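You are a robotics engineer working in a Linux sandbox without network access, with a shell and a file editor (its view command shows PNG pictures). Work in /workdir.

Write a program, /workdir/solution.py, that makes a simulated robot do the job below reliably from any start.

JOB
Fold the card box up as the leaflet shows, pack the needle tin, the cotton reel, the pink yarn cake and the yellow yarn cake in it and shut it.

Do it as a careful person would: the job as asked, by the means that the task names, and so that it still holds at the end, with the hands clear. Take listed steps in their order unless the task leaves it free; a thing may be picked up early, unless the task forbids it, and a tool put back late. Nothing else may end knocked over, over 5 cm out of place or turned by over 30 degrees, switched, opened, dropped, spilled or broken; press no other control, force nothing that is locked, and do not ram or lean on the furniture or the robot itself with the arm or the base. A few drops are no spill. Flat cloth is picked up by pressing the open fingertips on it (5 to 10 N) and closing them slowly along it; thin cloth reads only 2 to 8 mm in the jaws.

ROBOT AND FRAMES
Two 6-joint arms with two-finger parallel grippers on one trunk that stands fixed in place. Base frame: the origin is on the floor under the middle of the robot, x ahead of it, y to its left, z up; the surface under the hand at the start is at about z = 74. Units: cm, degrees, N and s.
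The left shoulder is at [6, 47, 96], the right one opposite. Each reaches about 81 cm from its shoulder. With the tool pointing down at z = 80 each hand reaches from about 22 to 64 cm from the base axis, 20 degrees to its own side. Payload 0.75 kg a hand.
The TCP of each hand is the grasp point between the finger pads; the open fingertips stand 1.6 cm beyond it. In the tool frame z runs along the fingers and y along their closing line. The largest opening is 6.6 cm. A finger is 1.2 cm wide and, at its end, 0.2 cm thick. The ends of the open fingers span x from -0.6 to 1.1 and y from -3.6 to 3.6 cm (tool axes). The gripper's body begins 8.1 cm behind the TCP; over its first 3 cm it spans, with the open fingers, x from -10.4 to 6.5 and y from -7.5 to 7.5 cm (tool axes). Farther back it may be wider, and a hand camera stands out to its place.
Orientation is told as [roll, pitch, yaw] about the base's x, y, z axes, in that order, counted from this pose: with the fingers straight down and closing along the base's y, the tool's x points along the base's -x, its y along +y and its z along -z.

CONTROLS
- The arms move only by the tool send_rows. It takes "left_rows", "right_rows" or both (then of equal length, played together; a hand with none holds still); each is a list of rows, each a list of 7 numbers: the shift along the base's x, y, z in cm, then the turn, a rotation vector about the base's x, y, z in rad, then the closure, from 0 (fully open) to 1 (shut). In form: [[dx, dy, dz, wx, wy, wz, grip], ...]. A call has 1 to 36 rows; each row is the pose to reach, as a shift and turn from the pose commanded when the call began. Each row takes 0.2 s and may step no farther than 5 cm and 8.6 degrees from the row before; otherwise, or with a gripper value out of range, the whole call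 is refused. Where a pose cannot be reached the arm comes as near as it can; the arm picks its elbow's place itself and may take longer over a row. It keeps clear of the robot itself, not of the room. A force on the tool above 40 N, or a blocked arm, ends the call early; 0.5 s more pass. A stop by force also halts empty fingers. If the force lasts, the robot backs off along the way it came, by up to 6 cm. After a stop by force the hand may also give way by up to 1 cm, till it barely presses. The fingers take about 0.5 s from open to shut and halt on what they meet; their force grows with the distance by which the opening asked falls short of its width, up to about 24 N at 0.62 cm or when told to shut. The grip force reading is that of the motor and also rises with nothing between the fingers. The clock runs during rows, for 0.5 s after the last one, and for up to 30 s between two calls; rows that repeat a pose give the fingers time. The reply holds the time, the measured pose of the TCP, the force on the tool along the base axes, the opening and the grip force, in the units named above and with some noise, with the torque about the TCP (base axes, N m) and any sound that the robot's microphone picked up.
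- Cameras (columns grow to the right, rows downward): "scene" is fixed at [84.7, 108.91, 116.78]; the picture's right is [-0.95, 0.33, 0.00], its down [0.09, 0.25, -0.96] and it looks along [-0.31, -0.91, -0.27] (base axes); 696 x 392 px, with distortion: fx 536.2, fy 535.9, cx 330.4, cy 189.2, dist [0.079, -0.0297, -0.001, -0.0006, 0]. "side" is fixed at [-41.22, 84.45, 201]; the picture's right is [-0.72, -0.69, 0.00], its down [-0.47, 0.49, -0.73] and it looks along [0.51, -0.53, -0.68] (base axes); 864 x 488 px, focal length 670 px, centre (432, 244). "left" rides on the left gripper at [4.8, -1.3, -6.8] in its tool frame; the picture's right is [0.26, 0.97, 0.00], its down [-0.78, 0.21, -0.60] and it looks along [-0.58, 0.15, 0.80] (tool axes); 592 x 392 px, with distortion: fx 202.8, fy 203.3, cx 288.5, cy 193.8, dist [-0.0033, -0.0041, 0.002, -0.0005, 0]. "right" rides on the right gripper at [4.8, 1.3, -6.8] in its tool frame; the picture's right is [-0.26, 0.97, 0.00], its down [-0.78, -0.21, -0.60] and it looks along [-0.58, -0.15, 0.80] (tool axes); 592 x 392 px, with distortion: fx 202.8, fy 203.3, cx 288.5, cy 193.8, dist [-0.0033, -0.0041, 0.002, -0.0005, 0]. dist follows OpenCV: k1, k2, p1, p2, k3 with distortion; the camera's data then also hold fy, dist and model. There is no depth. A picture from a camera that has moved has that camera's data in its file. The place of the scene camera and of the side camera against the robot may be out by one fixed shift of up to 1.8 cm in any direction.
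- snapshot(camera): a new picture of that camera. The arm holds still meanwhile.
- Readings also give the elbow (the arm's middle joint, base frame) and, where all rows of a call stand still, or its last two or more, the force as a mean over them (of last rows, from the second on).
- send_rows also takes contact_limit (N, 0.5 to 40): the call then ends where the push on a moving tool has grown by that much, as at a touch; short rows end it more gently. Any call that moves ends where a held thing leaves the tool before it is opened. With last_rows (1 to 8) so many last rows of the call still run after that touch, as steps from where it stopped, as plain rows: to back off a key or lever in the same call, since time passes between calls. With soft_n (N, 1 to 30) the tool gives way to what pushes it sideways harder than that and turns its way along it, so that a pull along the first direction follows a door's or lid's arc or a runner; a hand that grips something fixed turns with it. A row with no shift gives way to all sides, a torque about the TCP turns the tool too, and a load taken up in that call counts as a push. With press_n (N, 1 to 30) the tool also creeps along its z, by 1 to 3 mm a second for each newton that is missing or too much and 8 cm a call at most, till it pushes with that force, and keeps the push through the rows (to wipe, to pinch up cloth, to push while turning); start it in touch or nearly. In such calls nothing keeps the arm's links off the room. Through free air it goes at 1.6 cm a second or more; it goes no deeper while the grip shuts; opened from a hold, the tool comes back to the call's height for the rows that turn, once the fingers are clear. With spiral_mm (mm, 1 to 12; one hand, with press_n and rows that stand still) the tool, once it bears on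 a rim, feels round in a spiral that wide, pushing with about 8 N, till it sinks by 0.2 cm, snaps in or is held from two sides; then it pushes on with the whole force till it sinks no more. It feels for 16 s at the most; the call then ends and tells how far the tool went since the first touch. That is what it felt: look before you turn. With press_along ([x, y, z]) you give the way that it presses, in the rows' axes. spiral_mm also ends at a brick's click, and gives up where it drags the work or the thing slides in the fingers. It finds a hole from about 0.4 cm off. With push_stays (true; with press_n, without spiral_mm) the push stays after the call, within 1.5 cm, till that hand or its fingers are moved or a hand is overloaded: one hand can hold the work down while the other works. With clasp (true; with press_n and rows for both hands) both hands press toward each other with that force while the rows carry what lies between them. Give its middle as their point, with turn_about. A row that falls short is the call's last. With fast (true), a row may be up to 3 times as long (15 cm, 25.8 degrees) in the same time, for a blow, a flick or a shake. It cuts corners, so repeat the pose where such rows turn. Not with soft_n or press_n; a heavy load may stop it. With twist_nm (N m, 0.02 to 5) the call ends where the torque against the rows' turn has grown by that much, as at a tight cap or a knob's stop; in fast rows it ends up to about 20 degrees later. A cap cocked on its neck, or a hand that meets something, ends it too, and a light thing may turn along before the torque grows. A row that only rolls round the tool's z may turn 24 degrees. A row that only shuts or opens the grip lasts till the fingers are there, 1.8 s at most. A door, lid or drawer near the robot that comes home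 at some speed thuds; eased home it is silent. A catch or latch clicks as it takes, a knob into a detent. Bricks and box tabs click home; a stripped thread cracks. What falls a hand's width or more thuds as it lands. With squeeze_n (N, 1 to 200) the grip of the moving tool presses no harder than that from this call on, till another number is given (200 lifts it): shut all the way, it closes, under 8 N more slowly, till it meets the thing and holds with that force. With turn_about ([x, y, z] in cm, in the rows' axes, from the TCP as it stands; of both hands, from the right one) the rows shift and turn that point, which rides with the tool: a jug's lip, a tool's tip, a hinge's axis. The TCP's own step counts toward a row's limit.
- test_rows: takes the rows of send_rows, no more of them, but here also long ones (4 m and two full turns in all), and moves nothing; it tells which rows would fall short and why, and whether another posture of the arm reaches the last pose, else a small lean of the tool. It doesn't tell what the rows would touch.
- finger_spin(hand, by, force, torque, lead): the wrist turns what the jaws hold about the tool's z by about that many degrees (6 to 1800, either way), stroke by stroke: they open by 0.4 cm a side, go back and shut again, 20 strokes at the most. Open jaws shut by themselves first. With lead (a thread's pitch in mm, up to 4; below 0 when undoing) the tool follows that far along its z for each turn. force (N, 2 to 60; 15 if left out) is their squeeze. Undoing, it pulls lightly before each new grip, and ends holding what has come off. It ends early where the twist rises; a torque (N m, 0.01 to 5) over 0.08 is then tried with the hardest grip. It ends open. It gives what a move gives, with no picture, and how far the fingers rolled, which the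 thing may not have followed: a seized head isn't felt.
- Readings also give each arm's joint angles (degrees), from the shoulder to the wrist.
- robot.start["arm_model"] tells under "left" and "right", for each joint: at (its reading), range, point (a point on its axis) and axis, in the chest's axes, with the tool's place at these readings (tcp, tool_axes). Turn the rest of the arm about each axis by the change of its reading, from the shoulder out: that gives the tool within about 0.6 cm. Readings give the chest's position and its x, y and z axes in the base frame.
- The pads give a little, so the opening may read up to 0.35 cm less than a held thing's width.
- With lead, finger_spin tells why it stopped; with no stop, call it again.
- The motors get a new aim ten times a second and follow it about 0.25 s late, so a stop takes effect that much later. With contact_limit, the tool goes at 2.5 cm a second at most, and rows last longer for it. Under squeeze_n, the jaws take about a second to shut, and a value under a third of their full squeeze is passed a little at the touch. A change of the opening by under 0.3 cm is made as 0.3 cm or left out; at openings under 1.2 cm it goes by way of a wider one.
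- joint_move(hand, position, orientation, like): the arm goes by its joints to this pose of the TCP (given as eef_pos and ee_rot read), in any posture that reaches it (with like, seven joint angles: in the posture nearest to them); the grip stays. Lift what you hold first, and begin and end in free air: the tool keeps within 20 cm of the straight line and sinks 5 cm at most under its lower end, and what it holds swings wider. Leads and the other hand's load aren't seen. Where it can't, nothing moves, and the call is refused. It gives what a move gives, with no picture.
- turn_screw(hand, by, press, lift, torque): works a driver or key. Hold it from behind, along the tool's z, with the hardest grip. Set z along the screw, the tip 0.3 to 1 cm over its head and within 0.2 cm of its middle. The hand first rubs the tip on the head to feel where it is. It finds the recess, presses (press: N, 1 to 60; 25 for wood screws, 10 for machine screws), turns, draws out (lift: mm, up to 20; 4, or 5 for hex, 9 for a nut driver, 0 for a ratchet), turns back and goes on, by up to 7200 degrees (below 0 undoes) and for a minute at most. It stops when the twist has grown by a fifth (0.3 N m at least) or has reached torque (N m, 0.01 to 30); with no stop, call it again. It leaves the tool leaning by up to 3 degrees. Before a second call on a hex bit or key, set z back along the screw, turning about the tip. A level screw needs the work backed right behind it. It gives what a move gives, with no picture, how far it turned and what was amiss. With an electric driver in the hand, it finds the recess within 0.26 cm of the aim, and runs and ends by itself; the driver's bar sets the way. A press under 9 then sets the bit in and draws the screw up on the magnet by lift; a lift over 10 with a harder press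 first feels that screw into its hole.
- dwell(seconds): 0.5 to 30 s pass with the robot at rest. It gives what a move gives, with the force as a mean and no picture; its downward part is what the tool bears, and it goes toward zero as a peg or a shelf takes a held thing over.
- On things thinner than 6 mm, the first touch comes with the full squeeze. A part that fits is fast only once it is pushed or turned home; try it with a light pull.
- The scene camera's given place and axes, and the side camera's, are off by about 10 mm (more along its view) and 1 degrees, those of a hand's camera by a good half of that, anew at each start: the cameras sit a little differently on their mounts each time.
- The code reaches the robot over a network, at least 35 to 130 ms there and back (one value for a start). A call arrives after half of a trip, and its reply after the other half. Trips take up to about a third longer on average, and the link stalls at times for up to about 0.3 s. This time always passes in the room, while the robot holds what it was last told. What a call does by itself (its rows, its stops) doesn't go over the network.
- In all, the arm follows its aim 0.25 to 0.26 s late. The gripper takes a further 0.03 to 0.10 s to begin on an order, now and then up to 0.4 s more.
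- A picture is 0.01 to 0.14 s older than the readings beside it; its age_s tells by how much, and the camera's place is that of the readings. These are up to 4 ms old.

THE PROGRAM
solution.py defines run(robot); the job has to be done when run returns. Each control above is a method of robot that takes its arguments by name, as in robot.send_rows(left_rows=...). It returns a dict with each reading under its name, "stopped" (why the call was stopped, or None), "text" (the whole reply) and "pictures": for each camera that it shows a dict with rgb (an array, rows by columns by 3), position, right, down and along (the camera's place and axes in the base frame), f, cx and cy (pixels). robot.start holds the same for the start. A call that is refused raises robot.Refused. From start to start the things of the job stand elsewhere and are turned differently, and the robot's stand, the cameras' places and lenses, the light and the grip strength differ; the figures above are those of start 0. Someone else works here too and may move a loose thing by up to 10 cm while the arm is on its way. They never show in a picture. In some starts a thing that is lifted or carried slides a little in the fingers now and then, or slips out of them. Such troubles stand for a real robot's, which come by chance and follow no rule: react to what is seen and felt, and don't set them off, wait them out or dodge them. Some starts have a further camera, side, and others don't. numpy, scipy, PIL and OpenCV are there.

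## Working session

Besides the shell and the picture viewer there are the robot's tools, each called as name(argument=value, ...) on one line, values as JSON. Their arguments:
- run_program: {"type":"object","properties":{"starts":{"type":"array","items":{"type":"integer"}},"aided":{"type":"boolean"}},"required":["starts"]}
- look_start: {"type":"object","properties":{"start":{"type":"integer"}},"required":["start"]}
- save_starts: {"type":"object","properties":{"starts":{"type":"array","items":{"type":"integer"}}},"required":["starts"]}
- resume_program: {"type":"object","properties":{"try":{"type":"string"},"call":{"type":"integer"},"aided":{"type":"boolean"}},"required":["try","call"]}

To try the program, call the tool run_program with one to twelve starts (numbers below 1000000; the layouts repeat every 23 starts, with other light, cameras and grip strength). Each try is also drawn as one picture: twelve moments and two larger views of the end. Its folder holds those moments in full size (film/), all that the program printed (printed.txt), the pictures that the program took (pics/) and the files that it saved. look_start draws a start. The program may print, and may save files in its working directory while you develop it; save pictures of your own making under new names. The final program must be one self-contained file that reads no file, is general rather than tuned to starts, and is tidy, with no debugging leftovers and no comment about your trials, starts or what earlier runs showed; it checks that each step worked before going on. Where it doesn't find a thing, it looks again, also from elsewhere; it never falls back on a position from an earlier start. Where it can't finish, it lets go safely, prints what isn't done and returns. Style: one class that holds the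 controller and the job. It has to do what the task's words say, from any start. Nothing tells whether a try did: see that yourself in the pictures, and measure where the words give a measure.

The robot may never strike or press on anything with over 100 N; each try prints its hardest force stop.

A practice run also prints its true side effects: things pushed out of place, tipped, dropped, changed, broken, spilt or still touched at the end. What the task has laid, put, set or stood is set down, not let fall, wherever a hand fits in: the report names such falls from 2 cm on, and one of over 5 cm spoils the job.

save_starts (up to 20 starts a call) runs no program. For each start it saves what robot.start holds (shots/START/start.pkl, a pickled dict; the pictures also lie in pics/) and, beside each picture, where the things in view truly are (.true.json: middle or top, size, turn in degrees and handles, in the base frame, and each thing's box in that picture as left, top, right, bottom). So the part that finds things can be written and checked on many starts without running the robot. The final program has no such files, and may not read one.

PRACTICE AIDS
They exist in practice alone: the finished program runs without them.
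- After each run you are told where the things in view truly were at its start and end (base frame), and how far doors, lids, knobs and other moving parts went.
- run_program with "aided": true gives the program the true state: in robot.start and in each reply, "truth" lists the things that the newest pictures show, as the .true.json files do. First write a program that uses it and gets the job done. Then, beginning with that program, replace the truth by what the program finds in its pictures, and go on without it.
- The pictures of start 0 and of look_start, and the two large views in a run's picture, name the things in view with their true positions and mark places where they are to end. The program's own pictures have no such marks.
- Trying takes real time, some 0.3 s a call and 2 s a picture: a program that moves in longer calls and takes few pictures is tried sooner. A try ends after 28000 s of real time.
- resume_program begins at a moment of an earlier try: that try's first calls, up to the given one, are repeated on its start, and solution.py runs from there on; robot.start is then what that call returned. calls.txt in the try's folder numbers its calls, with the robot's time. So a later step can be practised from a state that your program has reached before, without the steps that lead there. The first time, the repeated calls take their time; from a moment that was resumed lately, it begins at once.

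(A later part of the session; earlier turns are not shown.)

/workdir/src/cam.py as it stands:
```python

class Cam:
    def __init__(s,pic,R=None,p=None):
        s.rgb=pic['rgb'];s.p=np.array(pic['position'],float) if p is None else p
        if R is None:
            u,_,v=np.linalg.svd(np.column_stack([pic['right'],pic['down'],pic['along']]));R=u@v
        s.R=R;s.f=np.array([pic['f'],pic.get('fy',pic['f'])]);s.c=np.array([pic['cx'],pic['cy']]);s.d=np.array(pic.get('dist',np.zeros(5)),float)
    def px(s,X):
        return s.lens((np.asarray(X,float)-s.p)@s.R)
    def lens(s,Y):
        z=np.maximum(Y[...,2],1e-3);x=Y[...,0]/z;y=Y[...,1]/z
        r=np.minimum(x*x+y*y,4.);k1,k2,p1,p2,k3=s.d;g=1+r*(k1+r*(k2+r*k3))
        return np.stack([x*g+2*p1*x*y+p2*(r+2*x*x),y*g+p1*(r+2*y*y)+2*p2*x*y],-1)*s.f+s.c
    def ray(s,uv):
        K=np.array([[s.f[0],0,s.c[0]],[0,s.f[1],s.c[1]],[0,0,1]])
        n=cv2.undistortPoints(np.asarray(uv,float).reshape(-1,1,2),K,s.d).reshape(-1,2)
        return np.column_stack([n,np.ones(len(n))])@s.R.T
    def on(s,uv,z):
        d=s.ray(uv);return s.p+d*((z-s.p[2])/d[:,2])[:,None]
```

```bash
cd /workdir; cat src/ctl2.py; cat src/lib.py
```

```text
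import re

BAND=np.array([0.25,0.23,0.24,0.1,0.11,0.22]);GEAR=np.array([0.3,0.42,0.35,0.2,0.2,0.2])
TIP=np.array([0.36,0,1.63])
def sag(h,q):
    p,R,e,w=fk6(h,q);s=-SIDE[h];B=Rz(s*q[0]);F=B@Ry(q[1]+q[2]);G=F@Rz(s*q[3])
    sh=np.array([6,47*SIDE[h],96]);t=lambda ax,v:np.cross(v,[0,0,-1])@ax
    y=B[:,1];z=R[:,2]
    return -np.array([0,t(y,e-sh)/30*0.99+t(y,w-e)/30*0.58+0.31*t(y,z),t(y,w-e)/30*0.68+0.12*t(y,z),0.53*t(s*F[:,2],z),t(G[:,1],0.14*z+0.1*R[:,0]),0])
def tool(z,x):
    z=unit(z);x=np.array(x,float);x=unit(x-z*(x@z));return np.column_stack([x,np.cross(z,x),z])
def lean(az,tilt,xaz):
    """tool whose body leans by tilt toward azimuth az; camera side toward xaz"""
    a=np.radians(az);Q=rv(np.radians(tilt)*np.array([-np.sin(a),np.cos(a),0]))
    return Q@Rz(xaz-180)@R0
KNOWN={5:{'left':[0.3,-0.63,1.0,0.05,-1.34,-3.51],'right':[0.47,-0.11,0.19,-0.81,-0.7,0.45]},
       22:{'left':[-0.87,-0.24,0.3,2.05,0.23,-2.87],'right':[-1.72,-0.11,-0.15,3.09,1.35,0.88]}}
LOG=[]
KP=np.array([50,330,300,12,42,12.])
def give(h,q,F):
    """extra joint command (deg) that makes the tip push with F (base frame)"""
    p,R,e,w=fk6(h,q);s=-SIDE[h];B=Rz(s*q[0]);Fa=B@Ry(q[1]+q[2]);G=Fa@Rz(s*q[3]);t=p+R@TIP
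    sh=np.array([6,47*SIDE[h],96])
    T=[np.cross(t-o,F)@ax/100 for ax,o in((s*B[:,2],sh),(B[:,1],sh),(B[:,1],e),(s*Fa[:,2],w),(G[:,1],w),(s*R[:,2],w))]
    return np.degrees(np.array(T)/KP)
class Ctl:
    def __init__(s,robot,known=5):
        s.robot=robot;s.r=robot.start;s.n=0;s.calls=0;s.T={};s.seen={};s.take(s.r)
        s.dq={h:np.array(KNOWN[known][h]) for h in SIDE}
        s.G={h:1-s.r[h+'_opening']/6.6 for h in SIDE}
        s.F={h:np.zeros(3) for h in SIDE};s.P={};s.R={};s.slack={};s.q={}
        for h in SIDE:
            q=s.joints(h);s.q[h]=q;s.slack[h]=np.zeros(6)
            s.P[h]=np.array(s.r[h+'_eef_pos'])+[0.03,0,0.97];s.R[h]=R0
        s.setbox()
    def count(s):
        s.calls+=1;s.save('states','a')
    def dwell(s,t): s.take(s.robot.dwell(seconds=t));s.count()
    def save(s,name='state',mode='w'):
        open(name+'.txt',mode).write('\n'+repr(dict(calls=s.calls,o=s.o.tolist(),yaw=float(s.yaw),P={h:s.P[h].round(3).tolist() for h in SIDE},R={h:logR(s.R[h]).round(5).tolist() for h in SIDE},q={h:s.q[h].round(3).tolist() for h in SIDE},slack={h:s.slack[h].round(3).tolist() for h in SIDE},G={h:float(s.G[h]) for h in SIDE},F={h:s.F[h].round(2).tolist() for h in SIDE})))
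    def load(s,d):
        s.calls=d.get('calls',0)
        if not hasattr(s,'o'): s.o=np.array(d['o']);s.yaw=d['yaw'];s.B=Rz(s.yaw)
        for h in SIDE: s.P[h]=np.array(d['P'][h]);s.R[h]=rv(d['R'][h]);s.q[h]=np.array(d['q'][h]);s.slack[h]=np.array(d['slack'][h]);s.G[h]=d['G'][h];s.F[h]=np.array(d['F'][h])
    def take(s,r):
        if 'left_eef_pos' in r: s.r=r
        for t in r.get('truth',[]): s.T[t['name']]=t
        s.last=r
    def setbox(s):
        T={t['name']:t for t in s.last['truth']}
        if 'card box' not in T: return
        b=T['card box'];c=np.array(b['centre']);ys=[]
        for n,k in(('front wall',-1),('back wall',1),('left side',0),('right side',0)):
            t=T.get('card box '+n)
            if t:
                v=np.array(t['pivot'])-c;a=np.degrees(np.arctan2(v[1],v[0]))-{'front wall':-90,'back wall':90,'left side':180,'right side':0}[n];ys.append((a-b['yaw']+180)%360-180)
        s.yaw=b['yaw']+np.clip(np.mean(ys) if ys else 0,-.5,.5);s.B=Rz(s.yaw);s.o=np.array([c[0],c[1],74.])
    def joints(s,h):
        q=np.delete(s.r[h+'_joint angles'],2)
        q2=ik6(h,s.r[h+'_eef_pos'],rpy(s.r[h+'_ee_rot']))
        return q2 if q2 is not None and np.abs(q2-q).max()<1 else q
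    def pose(s,h):
        """true tip pose in the box frame"""
        p,R=fk6(h,s.joints(h)+s.dq[h])[:2];return s.B.T@(p+R@TIP-s.o),s.B.T@R
    def aim(s,h):
        p,R=fk6(h,s.q[h]+s.dq[h])[:2];return s.B.T@(p+R@TIP-s.o),s.B.T@R
    def solve(s,h,p,R):
        R=s.B@R;t=s.B@p+s.o;sh=np.array([6,47*SIDE[h],96.])
        for i in range(40):
            w=t-R@(TIP+[0,0,19.98])-sh
            if np.linalg.norm(w)<58.3: break
            R=rv(unit(np.cross(w,t-w-sh))*-np.radians(0.3))@R
        q=ik6(h,t-R@TIP,R)
        if q is None: raise Exception(f'unreachable {h} {p}')
        q=q-s.dq[h]
        if abs(q[5])>165:
            if q[5]*s.q[h][5]<0 and abs(s.q[h][5])>150: q[5]-=360*np.sign(q[5])
            q[5]=np.clip(q[5],-172.5,172.5)
        if (q<LO+1).any() or (q>HI-1).any(): raise Exception(f'limit {h} {p} {q}')
        return q
    def path(s,ways,step=2.5,turn=6.,hold=0,joint=False,**kw):
        cur={h:s.aim(h)+(s.G[h],s.F[h]) for h in ways};qs={h:[] for h in ways}
        for i in range(len(next(iter(ways.values())))):
            nxt={h:tuple(c if v is None else v for c,v in zip(cur[h],tuple(ways[h][i])+(None,)*4)) for h in ways}
            nxt={h:(np.array(v[0],float),v[1],v[2],np.array(v[3],float)) for h,v in nxt.items()}
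            k=1
            for h in ways:
                k=max(k,int(np.ceil(np.linalg.norm(nxt[h][0]-cur[h][0])/step-1e-3)),int(np.ceil(np.degrees(np.linalg.norm(logR(nxt[h][1]@cur[h][1].T)))/turn)))
                k=max(k,int(np.ceil(np.linalg.norm(nxt[h][3]-cur[h][3])/5)))
                if joint: k=max(k,int(np.abs(s.solve(h,*nxt[h][:2])-s.solve(h,*cur[h][:2])).max()/4.5)+1)
            for h in ways:
                w=logR(nxt[h][1]@cur[h][1].T)
                for j in range(1,k+1):
                    f=j/k;g=cur[h][2]+(nxt[h][2]-cur[h][2])*f
                    if joint: q=s.solve(h,*cur[h][:2])*(1-f)+f*s.solve(h,*nxt[h][:2])
                    else: q=s.solve(h,cur[h][0]+(nxt[h][0]-cur[h][0])*f,rv(w*f)@cur[h][1])
                    qs[h].append((q,g,cur[h][3]*(1-f)+f*nxt[h][3]))
            cur=nxt
        for h in ways: qs[h]+=[qs[h][-1]]*hold
        a=0
        while a<len(qs[h]):
            args={}
            for h in ways:
                rows=[]
                for q,g,F in qs[h][a:a+36]:
                    s.slack[h]=np.clip(s.slack[h]+10*(q-s.q[h]),-1,1);s.q[h]=q;load=sag(h,q)+give(h,q,s.B@F)
                    p,R=fk6(h,q+load+s.slack[h]*(BAND+GEAR*np.abs(load)))[:2];s.F[h]=F
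                    rows.append([*map(float,p-s.P[h]),*map(float,logR(R@s.R[h].T)),float(np.clip(g,0,1))])
                args[h+'_rows']=rows;s.P[h],s.R[h],s.G[h]=p,R,g
            r=s.robot.send_rows(**args,**kw);s.take(r)
            LOG.append({h:dict(P=s.P[h].copy(),R=s.R[h].copy(),q=s.joints(h),F=r[h+'_force'],T=r[h+'_wrist_torque'],stop=r['stopped']) for h in SIDE});pickle.dump(LOG,open('log.pkl','wb'))
            odd=[l for l in r['text'].split('\n') if not l.startswith(('time_s','left_','right_','chest','left joints allow','right joints allow','stops so far'))]
            if odd: print('  !!',odd)
            a+=36
            if r['stopped'] and 'left the tool' in r['text']:
                a+=int(re.search(r'stopped in row (\d+)',r['text']).group(1))-37
                for k in SIDE:
                    if k in ways: s.q[k]=qs[k][max(a-1,0)][0]
                    s.P[k],s.R[k]=fk6(k,s.joints(k)+sag(k,s.joints(k)))[:2];print(k,s.P[k]-s.r[k+'_eef_pos'])
            elif r['stopped'] or 'out of reach' in r['text']:
                for h in SIDE if r['stopped'] else ways:
                    s.q[h]=s.joints(h);s.P[h],s.R[h]=fk6(h,s.q[h]+sag(h,s.q[h]))[:2];s.slack[h]*=0;s.F[h]=np.zeros(3)
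                s.count();return False
            s.count()
        return True
    def go(s,h,p=None,R=None,g=None,F=None,**kw): return s.path({h:[(p,R,g,F)]},**kw)
    def snap(s,c,tag=''):
        r=s.robot.snapshot(camera=c);s.take(r);s.count()
        pickle.dump(dict(pic=r['pictures'][c],r={k:v for k,v in s.r.items() if k!='pictures'},truth=r.get('truth'),cam=c,dq=s.dq),open(f'snap{s.n:02d}{tag}.pkl','wb'));s.n+=1
        return r['pictures'][c]
    def state(s,tag='',h=None):
        T={t['name']:t for t in s.last.get('truth',[])}
        ab={'front wall':'F','wall top':'T','inner wall':'I','left side':'SL','right side':'SR','left front ear':'eFL','right front ear':'eFR','left back ear':'eBL','right back ear':'eBR','back wall':'B','lid':'L','left lid wing':'WL','right lid wing':'WR','lid flap':'Fl'}
        b=T.get('card box');x=''
        if h:
            p=s.pose(h)[0];x=f"e{np.round(p-s.aim(h)[0],1)} o{s.r[h+'_opening']}"
        now={a:round(T['card box '+n]['now']) for n,a in ab.items() if 'card box '+n in T}
        if b: now.update(x=b['centre'][0],y=b['centre'][1],yaw=b['yaw'],tilt=b['tilt'])
        print(f"[{s.calls}] {tag}",x,' '.join(f"{a}={v}" for a,v in now.items() if v!=s.seen.get(a,0)));s.seen.update(now)
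np.set_printoptions(precision=2,suppress=True,linewidth=200)
L,R='left','right'
def sd(a): return np.sin(np.radians(a))
def cd(a): return np.cos(np.radians(a))
def A(*v): return np.array(v,float)
def ang(c,n): return c.T.get('card box '+n,{}).get('now',-99)
def need(ok):
    if not ok: raise Exception('stopped')
def hold(c,h,p,Q,g=1,F=20,up=5):
    p=A(*p)
    need(c.path({h:[(p+[0,0,up],Q,g)]},joint=True))
    need(c.path({h:[(p+[0,0,1],),(p,),(None,None,None,[0,0,-F])]},step=1.5))
def unhold(c,h,up=8):
    p=c.aim(h)[0];need(c.path({h:[(None,None,None,[0,0,0]),(p+[0,0,up],)]}))
def side(c,s,y=-5,P=4,top=148):
    def at(u,z,rho=3.5,tilt=0,o=6.6,F=(0,0),dy=0):
        Q=Ry(s*rho)@lean(270,tilt,270)
        return (A(s*(8.15+u),y+dy,z+0.48*sd(tilt))-A(s*cd(rho),0,-sd(rho))*o/2,Q,1-o/6.6,A(-s*F[0],0,F[1]))
    def go(pts,back=0,**kw): need(c.path({R:[at(*p) for p in pts],L:[(None,None,None,[s*back,0,-20])]*len(pts)},**kw))
    need(c.path({R:[at(5.9,8)],L:[([-s*3.5,y+1,8],lean(90,38,90),1)]},joint=True))
    need(c.path({R:[at(5.9,1),at(5.9,0.3),at(5.9,0.3)],L:[([-s*3.5,y+1,1.5],),([-s*3.5,y+1,0.5],),(None,None,None,[0,0,-20])]},step=2))
    for k in range(5):
        go([(5.9,0.0,3.5,0,6.6,(0,-4))],step=1,hold=1)
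        go([(5.1,0,3.5,0,6.6,(P,-4))]+[(5.32*cd(a)-0.22,5.32*sd(a)-(0.55 if k and a>15 else 0),3.5,0,6.6,(P,0)) for a in((10,20,29) if k==0 else (8,20,35,45))],3,step=0.33,hold=3);c.state(f'lift{k}',R)
        if k and s*(c.pose(R)[0]-c.aim(R)[0])[0]>-1.1: break
        go([(6.2,3.2,3.5,0,6.6),(6,0.8)],step=1.5);c.state('out')
    go([(5.32*cd(a)+0.14*sd(a)-(5.32*sd(a)-z)*0.1,z,0,t,o,(f,0)) for a,z,f,t,o in((55,3.3,4,12,4.5),(72,3.5,3,30,2.5))],step=0.6)
    def on(a): return (4*cd(a)+0.14*sd(a),0.14+4*sd(a)-0.14*cd(a),0,30,2.5,((2.5+max(a-120,0)/20)*sd(a),(2.5+max(a-120,0)/20)*cd(a)),-1.5)
    go([on(a) for a in(90,105,120,135,top)],step=0.7,hold=2);a=top
    for i in range(5):
        p=c.pose(R)[0];m=np.degrees(np.arctan2(p[2]-0.24-0.14,s*p[0]-8.15+1.25))+1;c.state(f'top {a:.0f} {m:.0f}',R)
        if m>145.5: break
        a=min(a+(149-m)*1.0,178);go([on(a)],step=0.3,hold=2)
    c.dwell(9);c.state('held',R)
    go([on(a)[:5]+((0,0),-1.5) for a in(120,100)]+[(1.3,4.3,0,30,2.5),(1.5,8,0,30,2.5)],step=1.2);c.state('off',R)
    unhold(c,L)
def ear(c,h,s,top=156,r=4.5,z=3.2):
    k=-1 if h==R else 1
    def at(b,zz=z,o=0,dx=0):
        return (A(s*(8.15+dx),k*8.31,zz)+r*A(-s*sd(b),k*cd(b),0),lean(0,0,90*k*s+k*s*b),1-o/6.6)
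    need(c.path({h:[at(-12,7.5,5.5,0.3)]},joint=True))
    need(c.path({h:[at(-12,z,5.5,0.3),at(-12,z,1.5,0.2),at(-12)]},step=1.5,hold=2));c.state('grip',h)
    need(c.path({h:[at(b) for b in np.linspace(-5,top,23)]},turn=7.5,hold=20));c.state('top',h)
    need(c.path({h:[at(b) for b in np.linspace(top-7,90,10)]+[at(90,o=2.4),at(90,o=2.4),at(90,7.5,2.4)]},step=1.5,turn=7.5));c.state('off',h)
def front(c):
    def at(u,z,rho=3.5,o=6.6,F=(0,0),k=1):
        return (A(0,-8.66-u,z)+k*A(0,cd(rho),sd(rho))*o/2,Rx(rho)@lean(0,0,180),1-o/6.6,A(0,F[0],F[1]))
    def go(pts,back=0,**kw): need(c.path({R:[at(*p) for p in pts],L:[(None,None,None,[0,-back,-25])]*len(pts)},**kw))
    need(c.path({R:[at(11.7,8)],L:[([0,7,10],lean(90,38,90),1)]},joint=True))
    need(c.path({R:[at(11.7,1),at(11.7,0.3),at(11.7,0.3)],L:[([0,7,1.5],),([0,7,0.5],),(None,None,None,[0,0,-25])]},step=2))
    r=11.12
    for k in range(3):
        go([(11.7,0.0,3.5,6.6,(0,-4))],step=1,hold=1)
        go([(10.9,0,3.5,6.6,(3.5,-4)),(10.8,1.2,12 if k!=1 else 3.5,6.6,(3.5,0))],3,step=0.33);c.state('push',R)
        if k==1:
            go([(r*cd(a)-0.22,r*sd(a),3.5,6.6,(3,0)) for a in(16,24,30,35,40)],3,step=0.4);c.state('lift',R)
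        else:
            go([(10.2,2.8,35,6.6,(2.5,0.5))],3,step=0.4);c.state('push',R)
            go([(9.7*cd(a)+0.14*sd(a),0.14+9.7*sd(a),t,6.6,(1.5*sd(a),1.5*cd(a))) for a,t in((25,50),(45,45))],step=0.6);c.state('scoop',R)
            if ang(c,'front wall')>20: break
        go([(12.3,6,3.5),(12,1),(11.7,0.3)]);c.state('down',R)
    go([(9.7*cd(a)+0.14*sd(a),0.14+9.7*sd(a),t,6.6,(1.5*sd(a),1.5*cd(a))) for a,t in((65,35),(90,30))],step=0.8);c.state('up',R)
    roll(c,at,go)
def roll(c,at=None,go=None):
    def at(u,z,rho=3.5,o=6.6,F=(0,0),k=1):
        return (A(0,-8.66-u,z)+k*A(0,cd(rho),sd(rho))*o/2,Rx(rho)@lean(0,0,180),1-o/6.6,A(0,F[0],F[1]))
    def go(pts,back=0,**kw): need(c.path({R:[at(*p) for p in pts],L:[(None,None,None,[0,-back,-25])]*len(pts)},**kw))
    def on(b,r=3.4):
        t=min(b*0.85,90)
        return A(0,5.46)+0.66*A(-sd(t),cd(t))+r*A(-sd(b),cd(b))+0.14*A(cd(b),sd(b))
    go([(5,8.3,30),(9,6,30),(15.5,5,30),(15.5,3,30)]);c.state('let go',R)
    go([(9.5*cd(a)+0.4,9.5*sd(a),30,4.8,(0,0),-1) for a in(35,35)]+[(9.3*cd(a)+0.4,9.3*sd(a),30,4.8,(1.5*sd(a),1.5*cd(a)),-1) for a in(50,70,90)],step=0.9);c.state('up',R)
    go([(*(on(b)+[0.2,0]),30,4.8,(2*cd(b),-2*sd(b)),-1) for b in(20,40,60,75)],step=0.6);c.state('roll75',R)
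    for b,zo,f in((90,3.2,3),(105,2.8,5),(120,2.5,5),(135,2.2,4),(150,2.0,3),(165,1.8,2)):
        n=on(b);d=n-A(0.1,zo);go([(*n,np.degrees(np.arctan2(d[1],-d[0])),np.hypot(*d),(0,-f),-1)],step=0.4);c.state(f'roll{b}',R)
    go([(-2.7,0.9,0,2.9,(0,-2),-1)],step=0.4);c.state('low',R)
    go([(-1.5,0.9,0,1.7,(0,-2),-1),(-0.33,0.9,0,0,(0,-2),0)],hold=4,step=0.3);c.state('shut',R)
    go([(-0.33,0.9,0,3,(0,0),0),(-0.33,9,0,3,(0,0),0)],hold=4);c.state('off',R)
def wing(c,s,y=24.5,P=4,top=142,x0=7.7,w=4.52,wait=9,first=0):
    hp,hh=L,R
    def at(u,z,F=(0,0),rho=10,tilt=0,o=4.5,dy=0):
        Q=Ry(s*rho)@lean(90,tilt,90)
        return (A(s*(x0+u),y+dy,z+0.48*sd(tilt))-A(s*cd(rho),0,-sd(rho))*o/2,Q,1-o/6.6,A(-s*F[0],0,F[1]))
    def go(pts,back=0,**kw): need(c.path({hp:[at(*p) for p in pts],hh:[(None,None,None,[s*back,0,-20])]*len(pts)},**kw))
    H=A(-s*4,y-1,0)
    need(c.path({hp:[at(w+0.45,9)],hh:[(H+[0,0,9],lean(270,38,270),1)]},joint=True))
    need(c.path({hp:[at(w+0.45,1),at(w+0.45,0.3),at(w+0.45,0.3)],hh:[(H+[0,0,1.5],),(H+[0,0,0.5],),(None,None,None,[0,0,-20])]},step=2))
    for n in range(first,2):
        go([(w+0.45,0.0,(0,-4))],step=1,hold=1);c.state('down',hp)
        go([(w-0.22,0,(P,-4))],3,step=0.3,hold=1);c.state('push',hp)
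        go([(w*cd(a)-0.22,w*sd(a)-(0.5 if n and a>15 else 0),(P,0)) for a in((10,20,32) if n==0 else (8,20,35,45))],3,step=0.33,hold=3);c.state(f'lift{n}',hp)
        if n==0: go([(w+0.9,3.0),(w+0.6,0.8)],step=1.5);c.state('out')
    if first<2: go([(w*cd(a)+0.14*sd(a)-(w*sd(a)-z)*0.1,z,(f,0),0,t,o) for a,z,f,t,o in((55,w*0.62,4,15,3.5),(72,w*0.66,3,30,2.5))],step=0.6)
    else: go([(w,3,(0,0),0,30,2.5)])
    r=w-1.2
    def on(a): return (r*cd(a)+0.14*sd(a),0.14+r*sd(a)-0.14*cd(a),(3.5*sd(a),3.5*cd(a)),0,30,2.5,1.5)
    go([on(a) for a in(90,105,120,top)],step=0.6,hold=2);a=top
    for i in range(5):
        p=c.pose(hp)[0];m=np.degrees(np.arctan2(p[2]-0.24-0.14,s*p[0]-x0+1.25))+1;c.state(f'top {a:.0f} {m:.0f}',hp)
        if m>top-2.5: break
        a=min(a+(top-m),190);go([on(a)],step=0.3,hold=2)
    c.dwell(wait);c.state('held',hp)
    go([on(a)[:2]+((0,0),)+on(a)[3:] for a in(120,100)]+[(1.6,w-1,(0,0),0,30,2.5),(1.8,8,(0,0),0,30,2.5)],step=1.2);c.state('off',hp)
    unhold(c,hh)
def lidflap(c,top=165,wait=9):
    w=4.58
    def at(u,z,rho=3.5,o=6.6,F=(0,0),k=1):
        return (A(0,30.25+u,z)+k*A(0,-cd(rho),sd(rho))*o/2,Rx(-rho)@lean(0,0,180),1-o/6.6,A(0,-F[0],F[1]))
    def go(pts,back=0,**kw): need(c.path({L:[at(*p) for p in pts],R:[(None,None,None,[0,back,-25])]*len(pts)},**kw))
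    need(c.path({L:[at(w+0.6,9)],R:[([0,17.5,9],lean(270,38,270),1)]},joint=True))
    need(c.path({L:[at(w+0.6,1),at(w+0.6,0.3),at(w+0.6,0.3)],R:[([0,17.5,1.5],),([0,17.5,0.5],),(None,None,None,[0,0,-25])]},step=2))
    for n in range(4):
        go([(w+0.6,0.0,3.5,6.6,(0,-4))],step=1,hold=1)
        if n%2==0:
            go([(w-0.22,0,3.5,6.6,(4,-4))]+[(w*cd(a)-0.22,w*sd(a),3.5,6.6,(4,0)) for a in(10,20,30)],3,step=0.33,hold=3);c.state('lift',L)
        else:
            go([(w-0.22,0,3.5,6.6,(4,-4)),(w-0.3,0.6,12,6.6,(4,0)),(w-0.7,1.2,35,6.6,(3.5,1)),(w-1.7,1.9,45,6.6,(3,1.5))],3,step=0.25);c.state('scoop',L)
            if ang(c,'lid flap')>20: break
        go([(w+1.2,3,3.5),(w+0.8,1),(w+0.6,0.3)]);c.state('down',L)
    r=w-1.3
    def on(a,rho,o): return (r*cd(a)+0.14*sd(a),0.14+r*sd(a)-0.14*cd(a),rho,o,(3.5*sd(a),3.5*cd(a)))
    go([on(60,40,6.6),on(90,30,6.6),on(110,30,4),on(130,25,2),on(150,15,0.5),on(top,10,0)],step=0.5,hold=2);a=top
    for i in range(5):
        p=c.pose(L)[0];m=np.degrees(np.arctan2(p[2]-0.14,p[1]-30.25))+2;c.state(f'top {a:.0f} {m:.0f}',L)
        if m>top-2.5: break
        a=min(a+(top-m),190);go([on(a,10,0)],step=0.3,hold=2)
    c.dwell(wait);c.state('held',L)
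    go([on(a,20,0)[:4] for a in(140,115,90)]+[(1.8,w-1,20,0),(2,9,20,0)],step=1.2);c.state('off',L)
    unhold(c,R)
def lidpt(b,l,u,n=0):
    """point u along the lid from its hinge, n off its inner face; back wall at b, lid hinge at l"""
    e=b+l
    return A(0,8.66+5.28*cd(b)+u*cd(e)-n*sd(e),0.14+5.28*sd(b)+u*sd(e)+n*cd(e))
def backwall(c):
    need(c.path({R:[([0,-8.33,10],lean(0,0,180),0.5)],L:[([-7.7,21.5,9],lean(90,15,90),0.4)]},joint=True))
    need(c.path({R:[([0,-8.33,2.5],),(None,None,1),(None,None,None,[0,0,-5])],L:[([-7.7,21.5,2.3],),(None,None,1),(None,)]},hold=3));c.state('grip',L)
    need(c.path({L:[(lidpt(b,0,7.56,2.2)+[-7.7,0,0],lean(90,15-b*0.6,90)) for b in(10,20,30,40,48)]},step=1.2,hold=10));c.state('up',L)
    need(c.path({L:[(lidpt(b,0,7.56,2.2)+[-7.7,0,0],lean(90,15-b*0.6,90)) for b in(35,24)]+[(None,None,0.6),(None,None,0.6),(lidpt(24,0,7.56,2.2)+[-7.7,0,10],)]},step=1.2));c.state('off',L)
    Q=lean(90,50,90)
    need(c.path({L:[([0,35,16],Q,1),([0,33,1.2],Q),([0,29,1.2],Q)]},step=1.5));c.state('under',L)
    need(c.path({L:[(lidpt(b,0,u,-0.3),Q) for b,u in((10,15),(20,15),(35,14.8),(50,14.5),(65,14),(80,13.5),(88,13.5))]},step=1.2,hold=20));c.snap('scene');c.state('up',L)
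def run_back(c):
    Q=lean(90,50,90)
    need(c.path({L:[(lidpt(b,0,13.8,-0.3),Q) for b in(80,65,50,35)]},step=1.5));c.state('back',L)
```

```bash
cd /workdir; for e in 17 19 20 24 26 27; do echo "#### e$e"; cat src/e$e.py; done
```

```text
#### e17
def run(robot):
    c=Ctl(robot)
    side(c,1);c.setbox();need(c.go(L,[0,14,12]));need(c.go(R,[-10,-6,10]));side(c,-1,y=-1);c.setbox()
    need(c.go(R,[0,-16,12]))
    need(c.path({L:[([0,4,6],),([0,4,0.5],),(None,None,None,[0,0,-8]),([-1,7,0.5],None,None,[0,3,-8])]},step=0.7))
    unhold(c,L);c.state('drag');c.setbox()
    c.save('s1');print('calls',len(LOG))
    hold(c,L,[0,11.5,0.5],lean(90,38,90),g=0,up=8)
    ear(c,R,-1);ear(c,R,1);unhold(c,L);c.setbox()
    need(c.go(L,[0,14,10]))
    hold(c,R,[0,-11.5,0.5],lean(270,38,270),up=8,g=0)
    ear(c,L,-1);ear(c,L,1);unhold(c,R)
    c.state()
    c.save();print('calls',len(LOG))
#### e19
def run(robot):
    c=Ctl(robot);c.load(STATE)
    roll(c);unhold(c,L);c.state("free",L)
    c.snap('scene');c.snap(R);c.snap(L);c.state()
#### e20
def run(robot):
    c=Ctl(robot);c.load(STATE)
    def at(u,z,rho=3.5,o=6.6,F=(0,0),k=1):
        return (A(0,-8.66-u,z)+k*A(0,cd(rho),sd(rho))*o/2,Rx(rho)@lean(0,0,180),1-o/6.6,A(0,F[0],F[1]))
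    def go(pts,back=0,**kw): need(c.path({R:[at(*p) for p in pts],L:[(None,None,None,[0,-back,-25])]*len(pts)},**kw))
    def st(t):
        c.state(t,R);print('    ',[ang(c,n) for n in('front wall','wall top','inner wall')],c.r['right_grip_force'])
    st('start')
    go([(-0.33,0.9,0,0,(0,-8),0)],hold=8);st('down')
    go([(-0.33,0.9,0,0.4,(0,-2),0)],hold=8);st('0.4')
    go([(-0.33,0.9,0,0.75,(0,-2),0)],hold=8);st('0.75')
    go([(-0.33,0.9,0,1.1,(0,-2),0)],hold=8);st('1.1')
    go([(-0.33,0.9,0,3,(0,0),0),(-0.33,7,0,3,(0,0),0),(-0.6,7,0,0,(0,0),0),(-0.6,5.9,0,0,(0,0),0)],hold=2);st('off')
    go([(-0.6,5.7,0,0,(0,-10),0)],hold=4);st('10')
    go([(-0.6,5.7,0,0,(0,-20),0)],hold=4);st('20')
    go([(-0.6,9,0,0,(0,0),0)],hold=4);st('off')
#### e24
def run(robot):
    c=Ctl(robot);c.load(STATE)
    wing(c,-1,first=1);c.setbox();need(c.go(R,[0,14,12]));need(c.go(L,[8,30,10]));wing(c,1,first=1);c.setbox()
    c.state()
#### e26
def run(robot):
    c=Ctl(robot);c.load(STATE)
    need(c.go(R,[0,14,14]));need(c.go(L,[-8,30,12]));wing(c,-1,first=2,top=148);c.setbox()
    need(c.go(L,[0,33,14]))
    backwall(c);run_back(c);c.snap('scene');c.state()
    need(c.path({L:[([0,45,25],)]}))
    need(c.path({R:[([-1,2,2.5],None,None,[0,0,-1])]},step=1));c.state('drag',R)
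    need(c.path({R:[(None,None,0.6,[0,0,0]),(None,None,0.6),([-1,2,9],)]}));c.snap('scene');c.setbox()
    Qr=lean(270,45,270)
    need(c.path({R:[([0,-9,10],Qr,0.3)]},joint=True))
    need(c.path({R:[([0,-8.2,6.5],),([0,-8.2,5.8],),(None,None,None,[0,0,-10])]},step=1));c.state('hold',R)
    Q=lean(90,50,90)
    need(c.path({L:[([0,30,8],Q)]+[(lidpt(b,0,13.5,-0.3),Q) for b in(35,50,65,80,90)]},step=1.2));c.state('up',L)
    for l in(20,35,45,55,65,72,78,84,90,93):
        need(c.path({L:[(lidpt(90,l,13.0,-0.3),lean(90,50-l*0.3,90))]},step=0.8))
        if l in(35,45,55,72,84,93): c.snap('scene')
        c.state(f'l{l}',L)
    c.dwell(5)
    need(c.path({L:[(lidpt(90,90,13.0,-12),)]},step=0.8));c.state('off');unhold(c,R);c.dwell(5);c.snap('scene');c.state()
#### e27
def run(robot):
    c=Ctl(robot);c.load(STATE)
    for n in(1,3,8):
        need(c.path({L:[(lidpt(90,88,13.0,-0.4),),(lidpt(90,91,13.0,-0.4),lean(90,25,90),None,[0,0,-5])]},step=0.8,hold=2));c.state('down',L)
        for i in range(n): c.dwell(30)
        need(c.path({L:[(None,None,None,[0,0,0]),(lidpt(90,80,13.0,-1),),(lidpt(90,60,13.0,-1),)]},step=0.5));c.dwell(3);c.snap(R);c.state(f'off {n}');print(ang(c,'lid'))
```

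View /workdir/start0/pics/000_side.png

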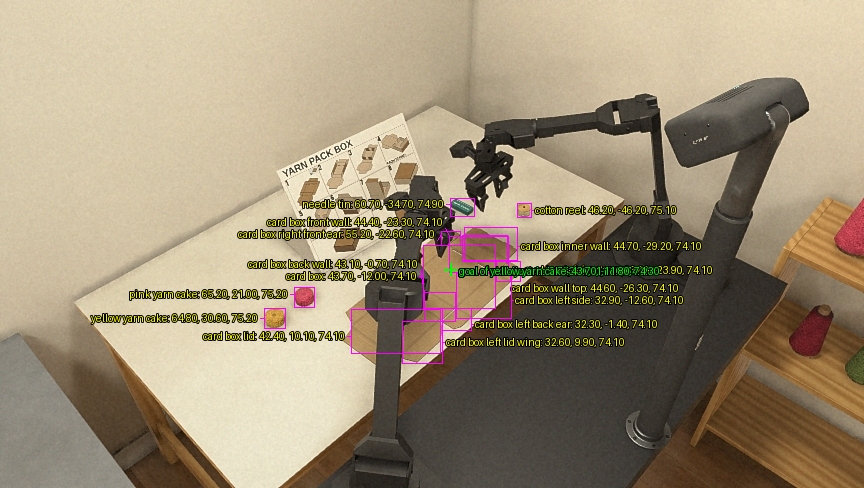

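View /workdir/start0/pics/000_scene.png

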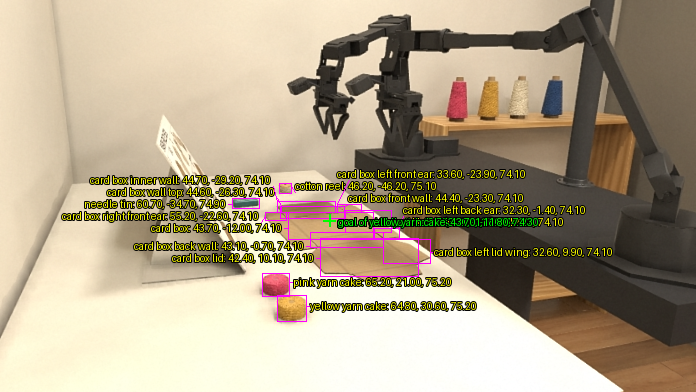

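```bash
cd /workdir; ls v | head -80; ls runs | tail -30; cat runs/061_start5/printed.txt | tail -40; ls runs/061_start5 runs/061_start5/*/
```

```text
a.png
all_left0.png
all_left1.png
all_right0.png
all_right1.png
all_scene0.png
all_scene1.png
all_side0.png
all_side1.png
b.png
top.png
036_start5
037_start5
038_start5
039_start5
040_start5
041_start5
042_start5
043_start5
044_start5
045_start5
046_start5
047_start5
048_start5
049_start5
050_start5
051_start5
052_start5
053_start5
054_start5
055_start5
056_start5
057_start5
058_start5
059_start5
060_start5
061_start5
062_start5
063_start5
064_start5
065_start5
[187] top 148 149 e[-0.4  0.3 -0.4] o2.59 SL=90 SR=89 eBL=89 eBR=89 WL=155 WR=85 Fl=103 x=38.8 y=-10.5 yaw=-3.0
[188] held e[-0.2  0.3 -0.4] o2.59 WL=156
[189] off e[-0.1  0.1 -0.2] o2.53 WL=93
[193] grip e[-0.3  0.2 -0.4] o0.2 F=90 T=85 I=96 eFR=90 WL=89 x=38.7 y=-10.8
[194] up e[ 0.3  1.  -0.5] o0.18 L=-1 WL=90 x=39.1 y=-11.4 tilt=2
[195] off e[-0.1  0.2 -0.2] o2.67 x=39.0 y=-11.2 yaw=-2.0 tilt=0
[196] under e[-0.2  0.2 -0.4] o0.0 L=-2 WR=84
[199] up e[ 0.   0.2 -0.2] o0.0 L=10 yaw=-3.0
[200] back e[-0.1  0.2 -0.3] o0.0 L=0
[201]   
[203] drag e[-0.1 -0.3 -0.2] o0.83 B=32 x=38.4 y=-0.5
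[208] hold e[ 0.  -0.1  0.1] o4.76 T=84 I=95
[210] up e[-0.   0.3 -0.3] o0.0 L=7
[211] l20 e[ 0.   0.3 -0.2] o0.0 L=18 tilt=1
[213] l35 e[ 0.2  0.4 -0.2] o0.0 L=34
[215] l45 e[ 0.2  0.4 -0.2] o0.0 L=44 WR=85
[217] l55 e[ 0.2  0.4 -0.2] o0.0 L=54 WR=87
[218] l65 e[ 0.1  0.4 -0.2] o0.0 L=65 tilt=0
[220] l72 e[ 0.1  0.3 -0.2] o0.0 L=72 WR=88
[221] l78 e[ 0.1  0.3 -0.1] o0.0 L=78
[223] l84 e[0.6 0.2 0.7] o0.0 L=81 x=38.6 tilt=1
[224] l90 e[1.1 0.1 2. ] o0.0 L=82 x=38.8 tilt=4
[226] l93 e[ 1.5 -0.   2.6] o0.0 B=90 L=84 WL=89 y=-0.6 tilt=7
[228] off  L=64 WR=87 Fl=102 x=39.1 y=-0.4 tilt=4
[231]   L=50 WR=85 y=-0.3 tilt=0
runs/061_start5:
calls.txt
film
film.png
log.pkl
pics
printed.txt
snap00.pkl
snap01.pkl
snap02.pkl
snap03.pkl
snap04.pkl
snap05.pkl
snap06.pkl
snap07.pkl
snap08.pkl
snap09.pkl
solution.py
states.txt

runs/061_start5/film/:
00_517s.png
01_544s.png
02_573s.png
03_587s.png
04_595s.png
05_618s.png
06_619s.png
07_620s.png
08_623s.png
09_627s.png
10_644s.png
11_644s.png

runs/061_start5/pics/:
257_scene.json
257_scene.png
259_scene.json
259_scene.png
263_scene.json
263_scene.png
271_scene.json
271_scene.png
273_scene.json
273_scene.png
275_scene.json
275_scene.png
278_scene.json
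278_scene.png
281_scene.json
281_scene.png
284_scene.json
284_scene.png
289_scene.json
289_scene.png
```

```bash
cd /workdir; ls runs/001*/pics runs/002*/pics runs/003*/pics 2>/dev/null | head -60; cat mont.py; cat ba.py; cat cal2.py; cat fing.py
```

```text
runs/003_start0/pics:
000_left.json
000_left.png
000_right.json
000_right.png
000_scene.json
000_scene.png
000_side.json
000_side.png
004_right.json
004_right.png
006_right.json
006_right.png
008_right.json
008_right.png
010_right.json
010_right.png
013_right.json
013_right.png
015_right.json
015_right.png
018_side.json
018_side.png
019_scene.json
019_scene.png
import sys,cv2,numpy as np,glob,pickle
# usage: mont.py out cols scale files...
out,cols,sc=sys.argv[1],int(sys.argv[2]),float(sys.argv[3])
ims=[]
for f in sys.argv[4:]:
    if f.endswith('.pkl'):
        d=pickle.load(open(f,'rb'));im=d['pic']['rgb'][:,:,::-1];hand=d['cam'] in('left','right')
    else: im=cv2.imread(f);hand=f.endswith(('_left.png','_right.png'))
    if hand: im=im[::-1,::-1]
    im=cv2.resize(im,(int(592*sc),int(392*sc)) if hand else (int(592*sc),int(592*sc*im.shape[0]/im.shape[1])),interpolation=cv2.INTER_CUBIC if sc>1 else cv2.INTER_AREA)
    o=np.zeros((int(392*sc),int(592*sc),3),np.uint8);o[:im.shape[0]]=im[:o.shape[0]]
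    cv2.putText(o,f.split('/')[-1][:-4],(5,15),0,0.5,(0,0,255),1);ims.append(o)
while len(ims)%cols: ims.append(ims[0]*0)
cv2.imwrite(out,np.vstack([np.hstack(ims[i:i+cols]) for i in range(0,len(ims),cols)]))
exec(open('src/kin.py').read());exec(open('src/cam.py').read())
from scipy.ndimage import map_coordinates,gaussian_filter
from scipy.optimize import least_squares
from rect import top
np.set_printoptions(precision=3,suppress=True,linewidth=200)
names='fx1 fy1 fx0 wy0 wx wy1 wy2 c1x c1y c2x c2y ey ex ecx ecy sx fwx iwx iy tx0 tx1 ty eyf'.split()
p0=dict(fx1=6.3,fy1=34.67,fx0=7.4,wy0=29.6,wx=12.2,wy1=27.9,wy2=19.4,c1x=11.,c1y=17.0,c2x=9.4,c2y=15.1,ey=14.2,ex=13.2,ecx=12.2,ecy=12.7,sx=13.47,fwx=8.1,iwx=7.6,iy=-19.6,tx0=2.9,tx1=5.9,ty=-19.9,eyf=-14.2)
def segs(p):
    g=type('g',(),p)
    S=[((0,g.fy1),(g.fx1,g.fy1)),((g.fx1,g.fy1),(g.fx0,30.4)),((7.9,g.wy0),(g.wx,g.wy1)),((g.wx,g.wy1),(g.wx,g.wy2)),((g.wx,g.wy2),(g.c1x,17.0)),((g.c1x,17.0),(g.c2x,15.1)),
       ((9.5,g.ey),(g.ecx,g.ey)),((g.ecx,g.ey),(g.ex,g.ecy)),((g.ex,g.ecy),(g.ex,8.6)),((g.sx,8.2),(g.sx,-8.2)),((g.ex,-8.6),(g.ex,-g.ecy)),((g.ex,-g.ecy),(g.ecx,g.eyf)),((g.ecx,g.eyf),(8.6,g.eyf)),
       ((g.iwx,-15),(g.iwx,g.iy)),((g.iwx,g.iy),(6.2,g.iy)),((5.7,g.ty),(3.1,g.ty)),((2.4,g.iy),(0,g.iy))]
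    S=np.array(S);M=S[:,::-1]*[-1,1]
    return np.concatenate([S,M])
S0=segs(p0);NS=[max(2,int(np.linalg.norm(b-a)/0.4)) for a,b in S0]
def samples(p):
    P=[];N=[]
    for (a,b),n in zip(segs(p),NS):
        t=np.linspace(0.12,0.88,n)[:,None];d=unit(b-a)
        P.append(a+(b-a)*t);N.append(np.tile([-d[1],d[0]],(n,1)))
    P=np.vstack(P);N=np.vstack(N)
    return np.column_stack([P,0*P[:,0]]),np.column_stack([N,0*P[:,0]])
TH=0.28
def sil(P,N,cp):
    Q=P.copy();Q[:,2]=np.where(((cp-P)*N).sum(1)>0,0,TH);return Q
def search(cam,L,dark,Q,N,rng):
    uv=cam.px(Q);T=np.cross([0,0,1],N);t=cam.px(Q+0.05*T)-uv;t/=np.linalg.norm(t,axis=1)[:,None]+1e-9
    n=np.column_stack([-t[:,1],t[:,0]]);n*=np.sign(((cam.px(Q+0.05*N)-uv)*n).sum(1))[:,None]
    s=np.arange(-rng-2,rng+2.01,0.5);G=uv[:,None]+s[None,:,None]*n[:,None]
    v=map_coordinates(L,[G[...,1],G[...,0]],order=1,mode='nearest');dk=map_coordinates(dark,[G[...,1],G[...,0]],order=0,cval=1)
    g=v[:,4:]-v[:,:-4];g[(dk[:,4:]+dk[:,:-4])>0]=0
    k=np.clip(g.argmax(1),1,g.shape[1]-2);i=np.arange(len(k));a,b,c=g[i,k-1],g[i,k],g[i,k+1]
    off=s[2:-2][k]+0.5*np.clip(0.5*(a-c)/(a-2*b+c-1e-9),-1,1)
    ok=(b>20)&(a>0)&(c>0)&(dk[:,len(s)//2]==0)&((Q-cam.p)@cam.R[:,2]>2)&(np.linalg.norm(((Q-cam.p)@cam.R)[:,:2],axis=1)/((Q-cam.p)@cam.R[:,2])<1.9)
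    return uv+off[:,None]*n,n,ok
def prep(rgb):
    L=gaussian_filter(rgb[...,2].astype(float),0.6)
    dark=(gaussian_filter(rgb[...,0].astype(float),1.5)<85).astype(np.uint8)
    dark=cv2.dilate(cv2.morphologyEx(dark,cv2.MORPH_OPEN,np.ones((5,5))),np.ones((7,7))).astype(float)
    return L,dark
def moved(cam,x):
    c=Cam.__new__(Cam);c.__dict__=dict(cam.__dict__);c.R=rv(x[:3])@cam.R;c.p=cam.p+x[3:];return c
def fit(cam,p,rngs=(30,20,12,8,5,3,3)):
    L,dark=prep(cam.rgb);P,N=samples(p)
    for r in rngs:
        Q=sil(P,N,cam.p);m,n,ok=search(cam,L,dark,Q,N,r)
        f=lambda x:np.r_[((moved(cam,x).px(Q[ok])-m[ok])*n[ok]).sum(1),x[:3]*r,x[3:]*r/20]
        x=least_squares(f,np.zeros(6),loss='cauchy',f_scale=r/6).x;e=f(x)[:-6];cam=moved(cam,x)
    return cam,(m,n,ok),np.median(np.abs(e))
def inbox(pic,c,yaw):
    cam=Cam(pic);cam.p=Rz(-yaw)@(cam.p-[c[0],c[1],74.0]);cam.R=Rz(-yaw)@cam.R;return cam
if __name__=='__main__':
    cams=[];p=dict(p0)
    for i in (0,1,2,4,5,6,7,12,13,14,15,16,17):
        d=pickle.load(open(f'runs/004_start0/snap{i:02d}.pkl','rb'))
        c0=inbox(d['pic'],(43.7,-12),3.4);c,o,e=fit(c0,p);cams.append(c)
        print(i,o[2].sum(),round(e,2),c.p-c0.p,np.degrees(logR(c.R@c0.R.T)))
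    for it in range(3):
        fits=[fit(c,p,(4,3)) for c in cams];cams=[f[0] for f in fits]
        def f(x):
            q=dict(zip(names,x[:len(names)]));P,N=samples(q);r=[]
            for k,(c,(m,n,ok),e) in enumerate(fits):
                cc=moved(c,x[len(names)+6*k:][:6]);r.append(((cc.px(sil(P,N,c.p)[ok])-m[ok])*n[ok]).sum(1))
            r.append([(q['sx']-13.47)*300,(q['ey']+q['eyf'])*300]);r.append((x[:len(names)]-[p0[k] for k in names])*0.1)
            return np.concatenate(r)
        x=least_squares(f,np.r_[[p[k] for k in names],np.zeros(6*len(cams))],loss='soft_l1',f_scale=0.4,max_nfev=15).x
        p=dict(zip(names,x));cams=[moved(c,x[len(names)+6*k:][:6]) for k,c in enumerate(cams)]
        print({k:round(float(v),2) for k,v in p.items()},np.median(np.abs(f(x))))
    pickle.dump(p,open('outline.pkl','wb'))
    ims=np.array([top(c,(0,0),0,res=30,z=TH,xr=(-15,15),yr=(-21,36)) for c in cams]).astype(float)
    ims[ims[...,0]<85]=np.nan
    im=np.nan_to_num(np.nanmedian(ims,0)).astype(np.uint8)
    cv2.imwrite('v/top.png',np.rot90(im)[:,:,::-1])
exec(open('src/kin.py').read())
np.set_printoptions(precision=2,suppress=True,linewidth=200)
data=pickle.load(open('cal.pkl','rb'))
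def jac(h,q):
    p,R,e,w=fk6(h,q);J=[]
    for i in range(6):
        d=np.zeros(6);d[i]=0.01;p2,R2=fk6(h,q+d)[:2];J.append(np.r_[p2-p,np.degrees(logR(R2@R.T))]/0.01)
    return np.array(J).T
W=np.array([1,1,1,.3,.3,.3])
for (run,h),rows in data.items():
    rows=[r for r in rows if r['n']>100]
    for model in('off','off+tool','off+tool+sag','off+tool+sag+lash','world+tool'):
        A=[];b=[]
        for r in rows:
            J=jac(h,r['q']);p,R,e,w=fk6(h,r['q']);cols=[J] if 'off' in model else [np.eye(6)]
            if 'tool' in model: cols.append(np.block([[R,0*R],[0*R,R]]))
            if 'sag' in model:
                rr=lambda x:np.hypot(*(x-[6,47*SIDE[h],0])[:2])
                m=(w+p)/2
                cols.append(np.column_stack([J[:,1]*(rr(e)*2+rr(w)+rr(m))/100,J[:,2]*(rr(w)+rr(m)-2*rr(e))/50,J[:,4]*-J[2,4]*3,J[:,3]*-J[2,3]*3]))
            if 'lash' in model: cols.append(J*np.tanh((r['qc']-r['q'])/0.2))
            A.append(np.hstack(cols)*W[:,None]);b.append(np.r_[r['pw']-r['p'],np.degrees(logR(r['Rw']@r['R'].T))]*W)
        A=np.vstack(A);b=np.concatenate(b);x=np.linalg.solve(A.T@A+0.002*np.eye(A.shape[1]),A.T@b);res=(b-A@x).reshape(-1,6)/W
        print(run[-7:],h,model,'res',res.std(0),'x',x)
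    E=np.array([r['qc']-r['q'] for r in rows]);print('   deadband',E.mean(0),E.std(0))
exec(open('src/kin.py').read());exec(open('src/cam.py').read())
from scipy.ndimage import map_coordinates,gaussian_filter
from scipy.optimize import least_squares
np.set_printoptions(precision=3,suppress=True,linewidth=200)
def moved(cam,x):
    c=Cam.__new__(Cam);c.__dict__=dict(cam.__dict__);c.R=rv(x[:3])@cam.R;c.p=cam.p+x[3:];return c
names='xa ya dxa dya zt xc dxc'.split()
p0=np.array([0.84,0.285,0.204,0.426,1.631,-0.12,-0.36,0.099])
def pts(p,half=3.3):
    xa,ya,dxa,dya,zt,xc,dxc,dyc=p
    P=[];T=[]
    for s in(-1,1):
        t=np.linspace(0.3,3.0,14)[:,None]
        d=np.array([dxa,s*dya,-1]);P.append([xa,s*(half+ya),zt]+t*d);T.append(np.tile(-s*d,(14,1)))
        t=np.linspace(-0.3,0.3,6)[:,None]
        d=np.array([-1,0,0]);P.append([0,s*half,zt]+t*d);T.append(np.tile(s*d,(6,1)))
        t=np.linspace(0.3,5,20)[:,None]
        d=np.array([dxc,s*dyc,-1]);P.append([xc,s*half,zt]+t*d);T.append(np.tile(s*d,(20,1)))
    return np.vstack(P),np.vstack(T)
def search(cam,L,P,T,rng):
    uv=cam.px(P);t=cam.px(P+0.02*T)-uv;t/=np.linalg.norm(t,axis=1)[:,None];n=np.column_stack([-t[:,1],t[:,0]])
    s=np.arange(-rng-1,rng+1.01,0.5);G=uv[:,None]+s[None,:,None]*n[:,None]
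    v=map_coordinates(L,[G[...,1],G[...,0]],order=1,mode='nearest')
    g=v[:,4:]-v[:,:-4];g=g*(v[:,:-4]<110)
    k=np.clip(g.argmax(1),1,g.shape[1]-2);i=np.arange(len(k));a,b,c=g[i,k-1],g[i,k],g[i,k+1]
    off=s[2:-2][k]+0.5*np.clip(0.5*(a-c)/(a-2*b+c-1e-9),-1,1)
    return uv+off[:,None]*n,n,(b>20)&(a>0)&(c>0)
def fit(cam,x,p,rngs):
    L=gaussian_filter(cam.rgb[...,0].astype(float),0.6);P,T=pts(p)
    for r in rngs:
        m,n,ok=search(moved(cam,x),L,P,T,r)
        f=lambda x:np.r_[((moved(cam,x).px(P[ok])-m[ok])*n[ok]).sum(1),x[:3]*r*30,x[3:]*r/3]
        x=least_squares(f,x,loss='soft_l1',f_scale=r/6).x
    return x,(m,n,ok),np.median(np.abs(f(x)[:-6]))
if __name__=='__main__':
  cams=[]
  for s in range(23):
    d=pickle.load(open(f'shots/{s}/start.pkl','rb'))
    for h in SIDE:
        k=SIDE[h]
        u,_,v=np.linalg.svd(np.array([[0.256*k,0.967,0],[-0.776,0.205*k,-0.597],[-0.577,0.153*k,0.802]]).T)
        cams.append(Cam(d['pictures'][h],u@v,np.array([4.76,-1.27*k,-6.75])))
  p=p0;X=[np.zeros(6)]*46
  for it in range(4):
    F=[fit(c,x,p,(30,20,12,8,5,3) if it<2 else (4,3)) for c,x in zip(cams,X)];X=[f[0] for f in F]
    print(np.array([f[2] for f in F]))
    def f(y):
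        P,T=pts(y[:8]);r=[]
        for k,(c,(x,(m,n,ok),e)) in enumerate(zip(cams,F)):
            x=y[8+6*k:][:6];r.append(np.r_[((moved(c,x).px(P[ok])-m[ok])*n[ok]).sum(1),x[:3]*60,x[3:]*1])
        return np.concatenate(r)
    y=least_squares(f,np.r_[p,np.ravel(X)],loss='soft_l1',f_scale=0.4,max_nfev=12).x
    p=y[:8];X=list(y[8:].reshape(-1,6));print(p,np.median(np.abs(f(y))))
  X=np.array(X);X[:,:3]*=57.3
  print(X[:12]);print(X[::2].mean(0),X[1::2].mean(0),X.std(0))
```

```bash
cd /workdir; python3 mont.py v/a.png 3 0.9 runs/003_start0/pics/0{04,06,08,10,13,15}_right.png
```

```text
(no output)
```

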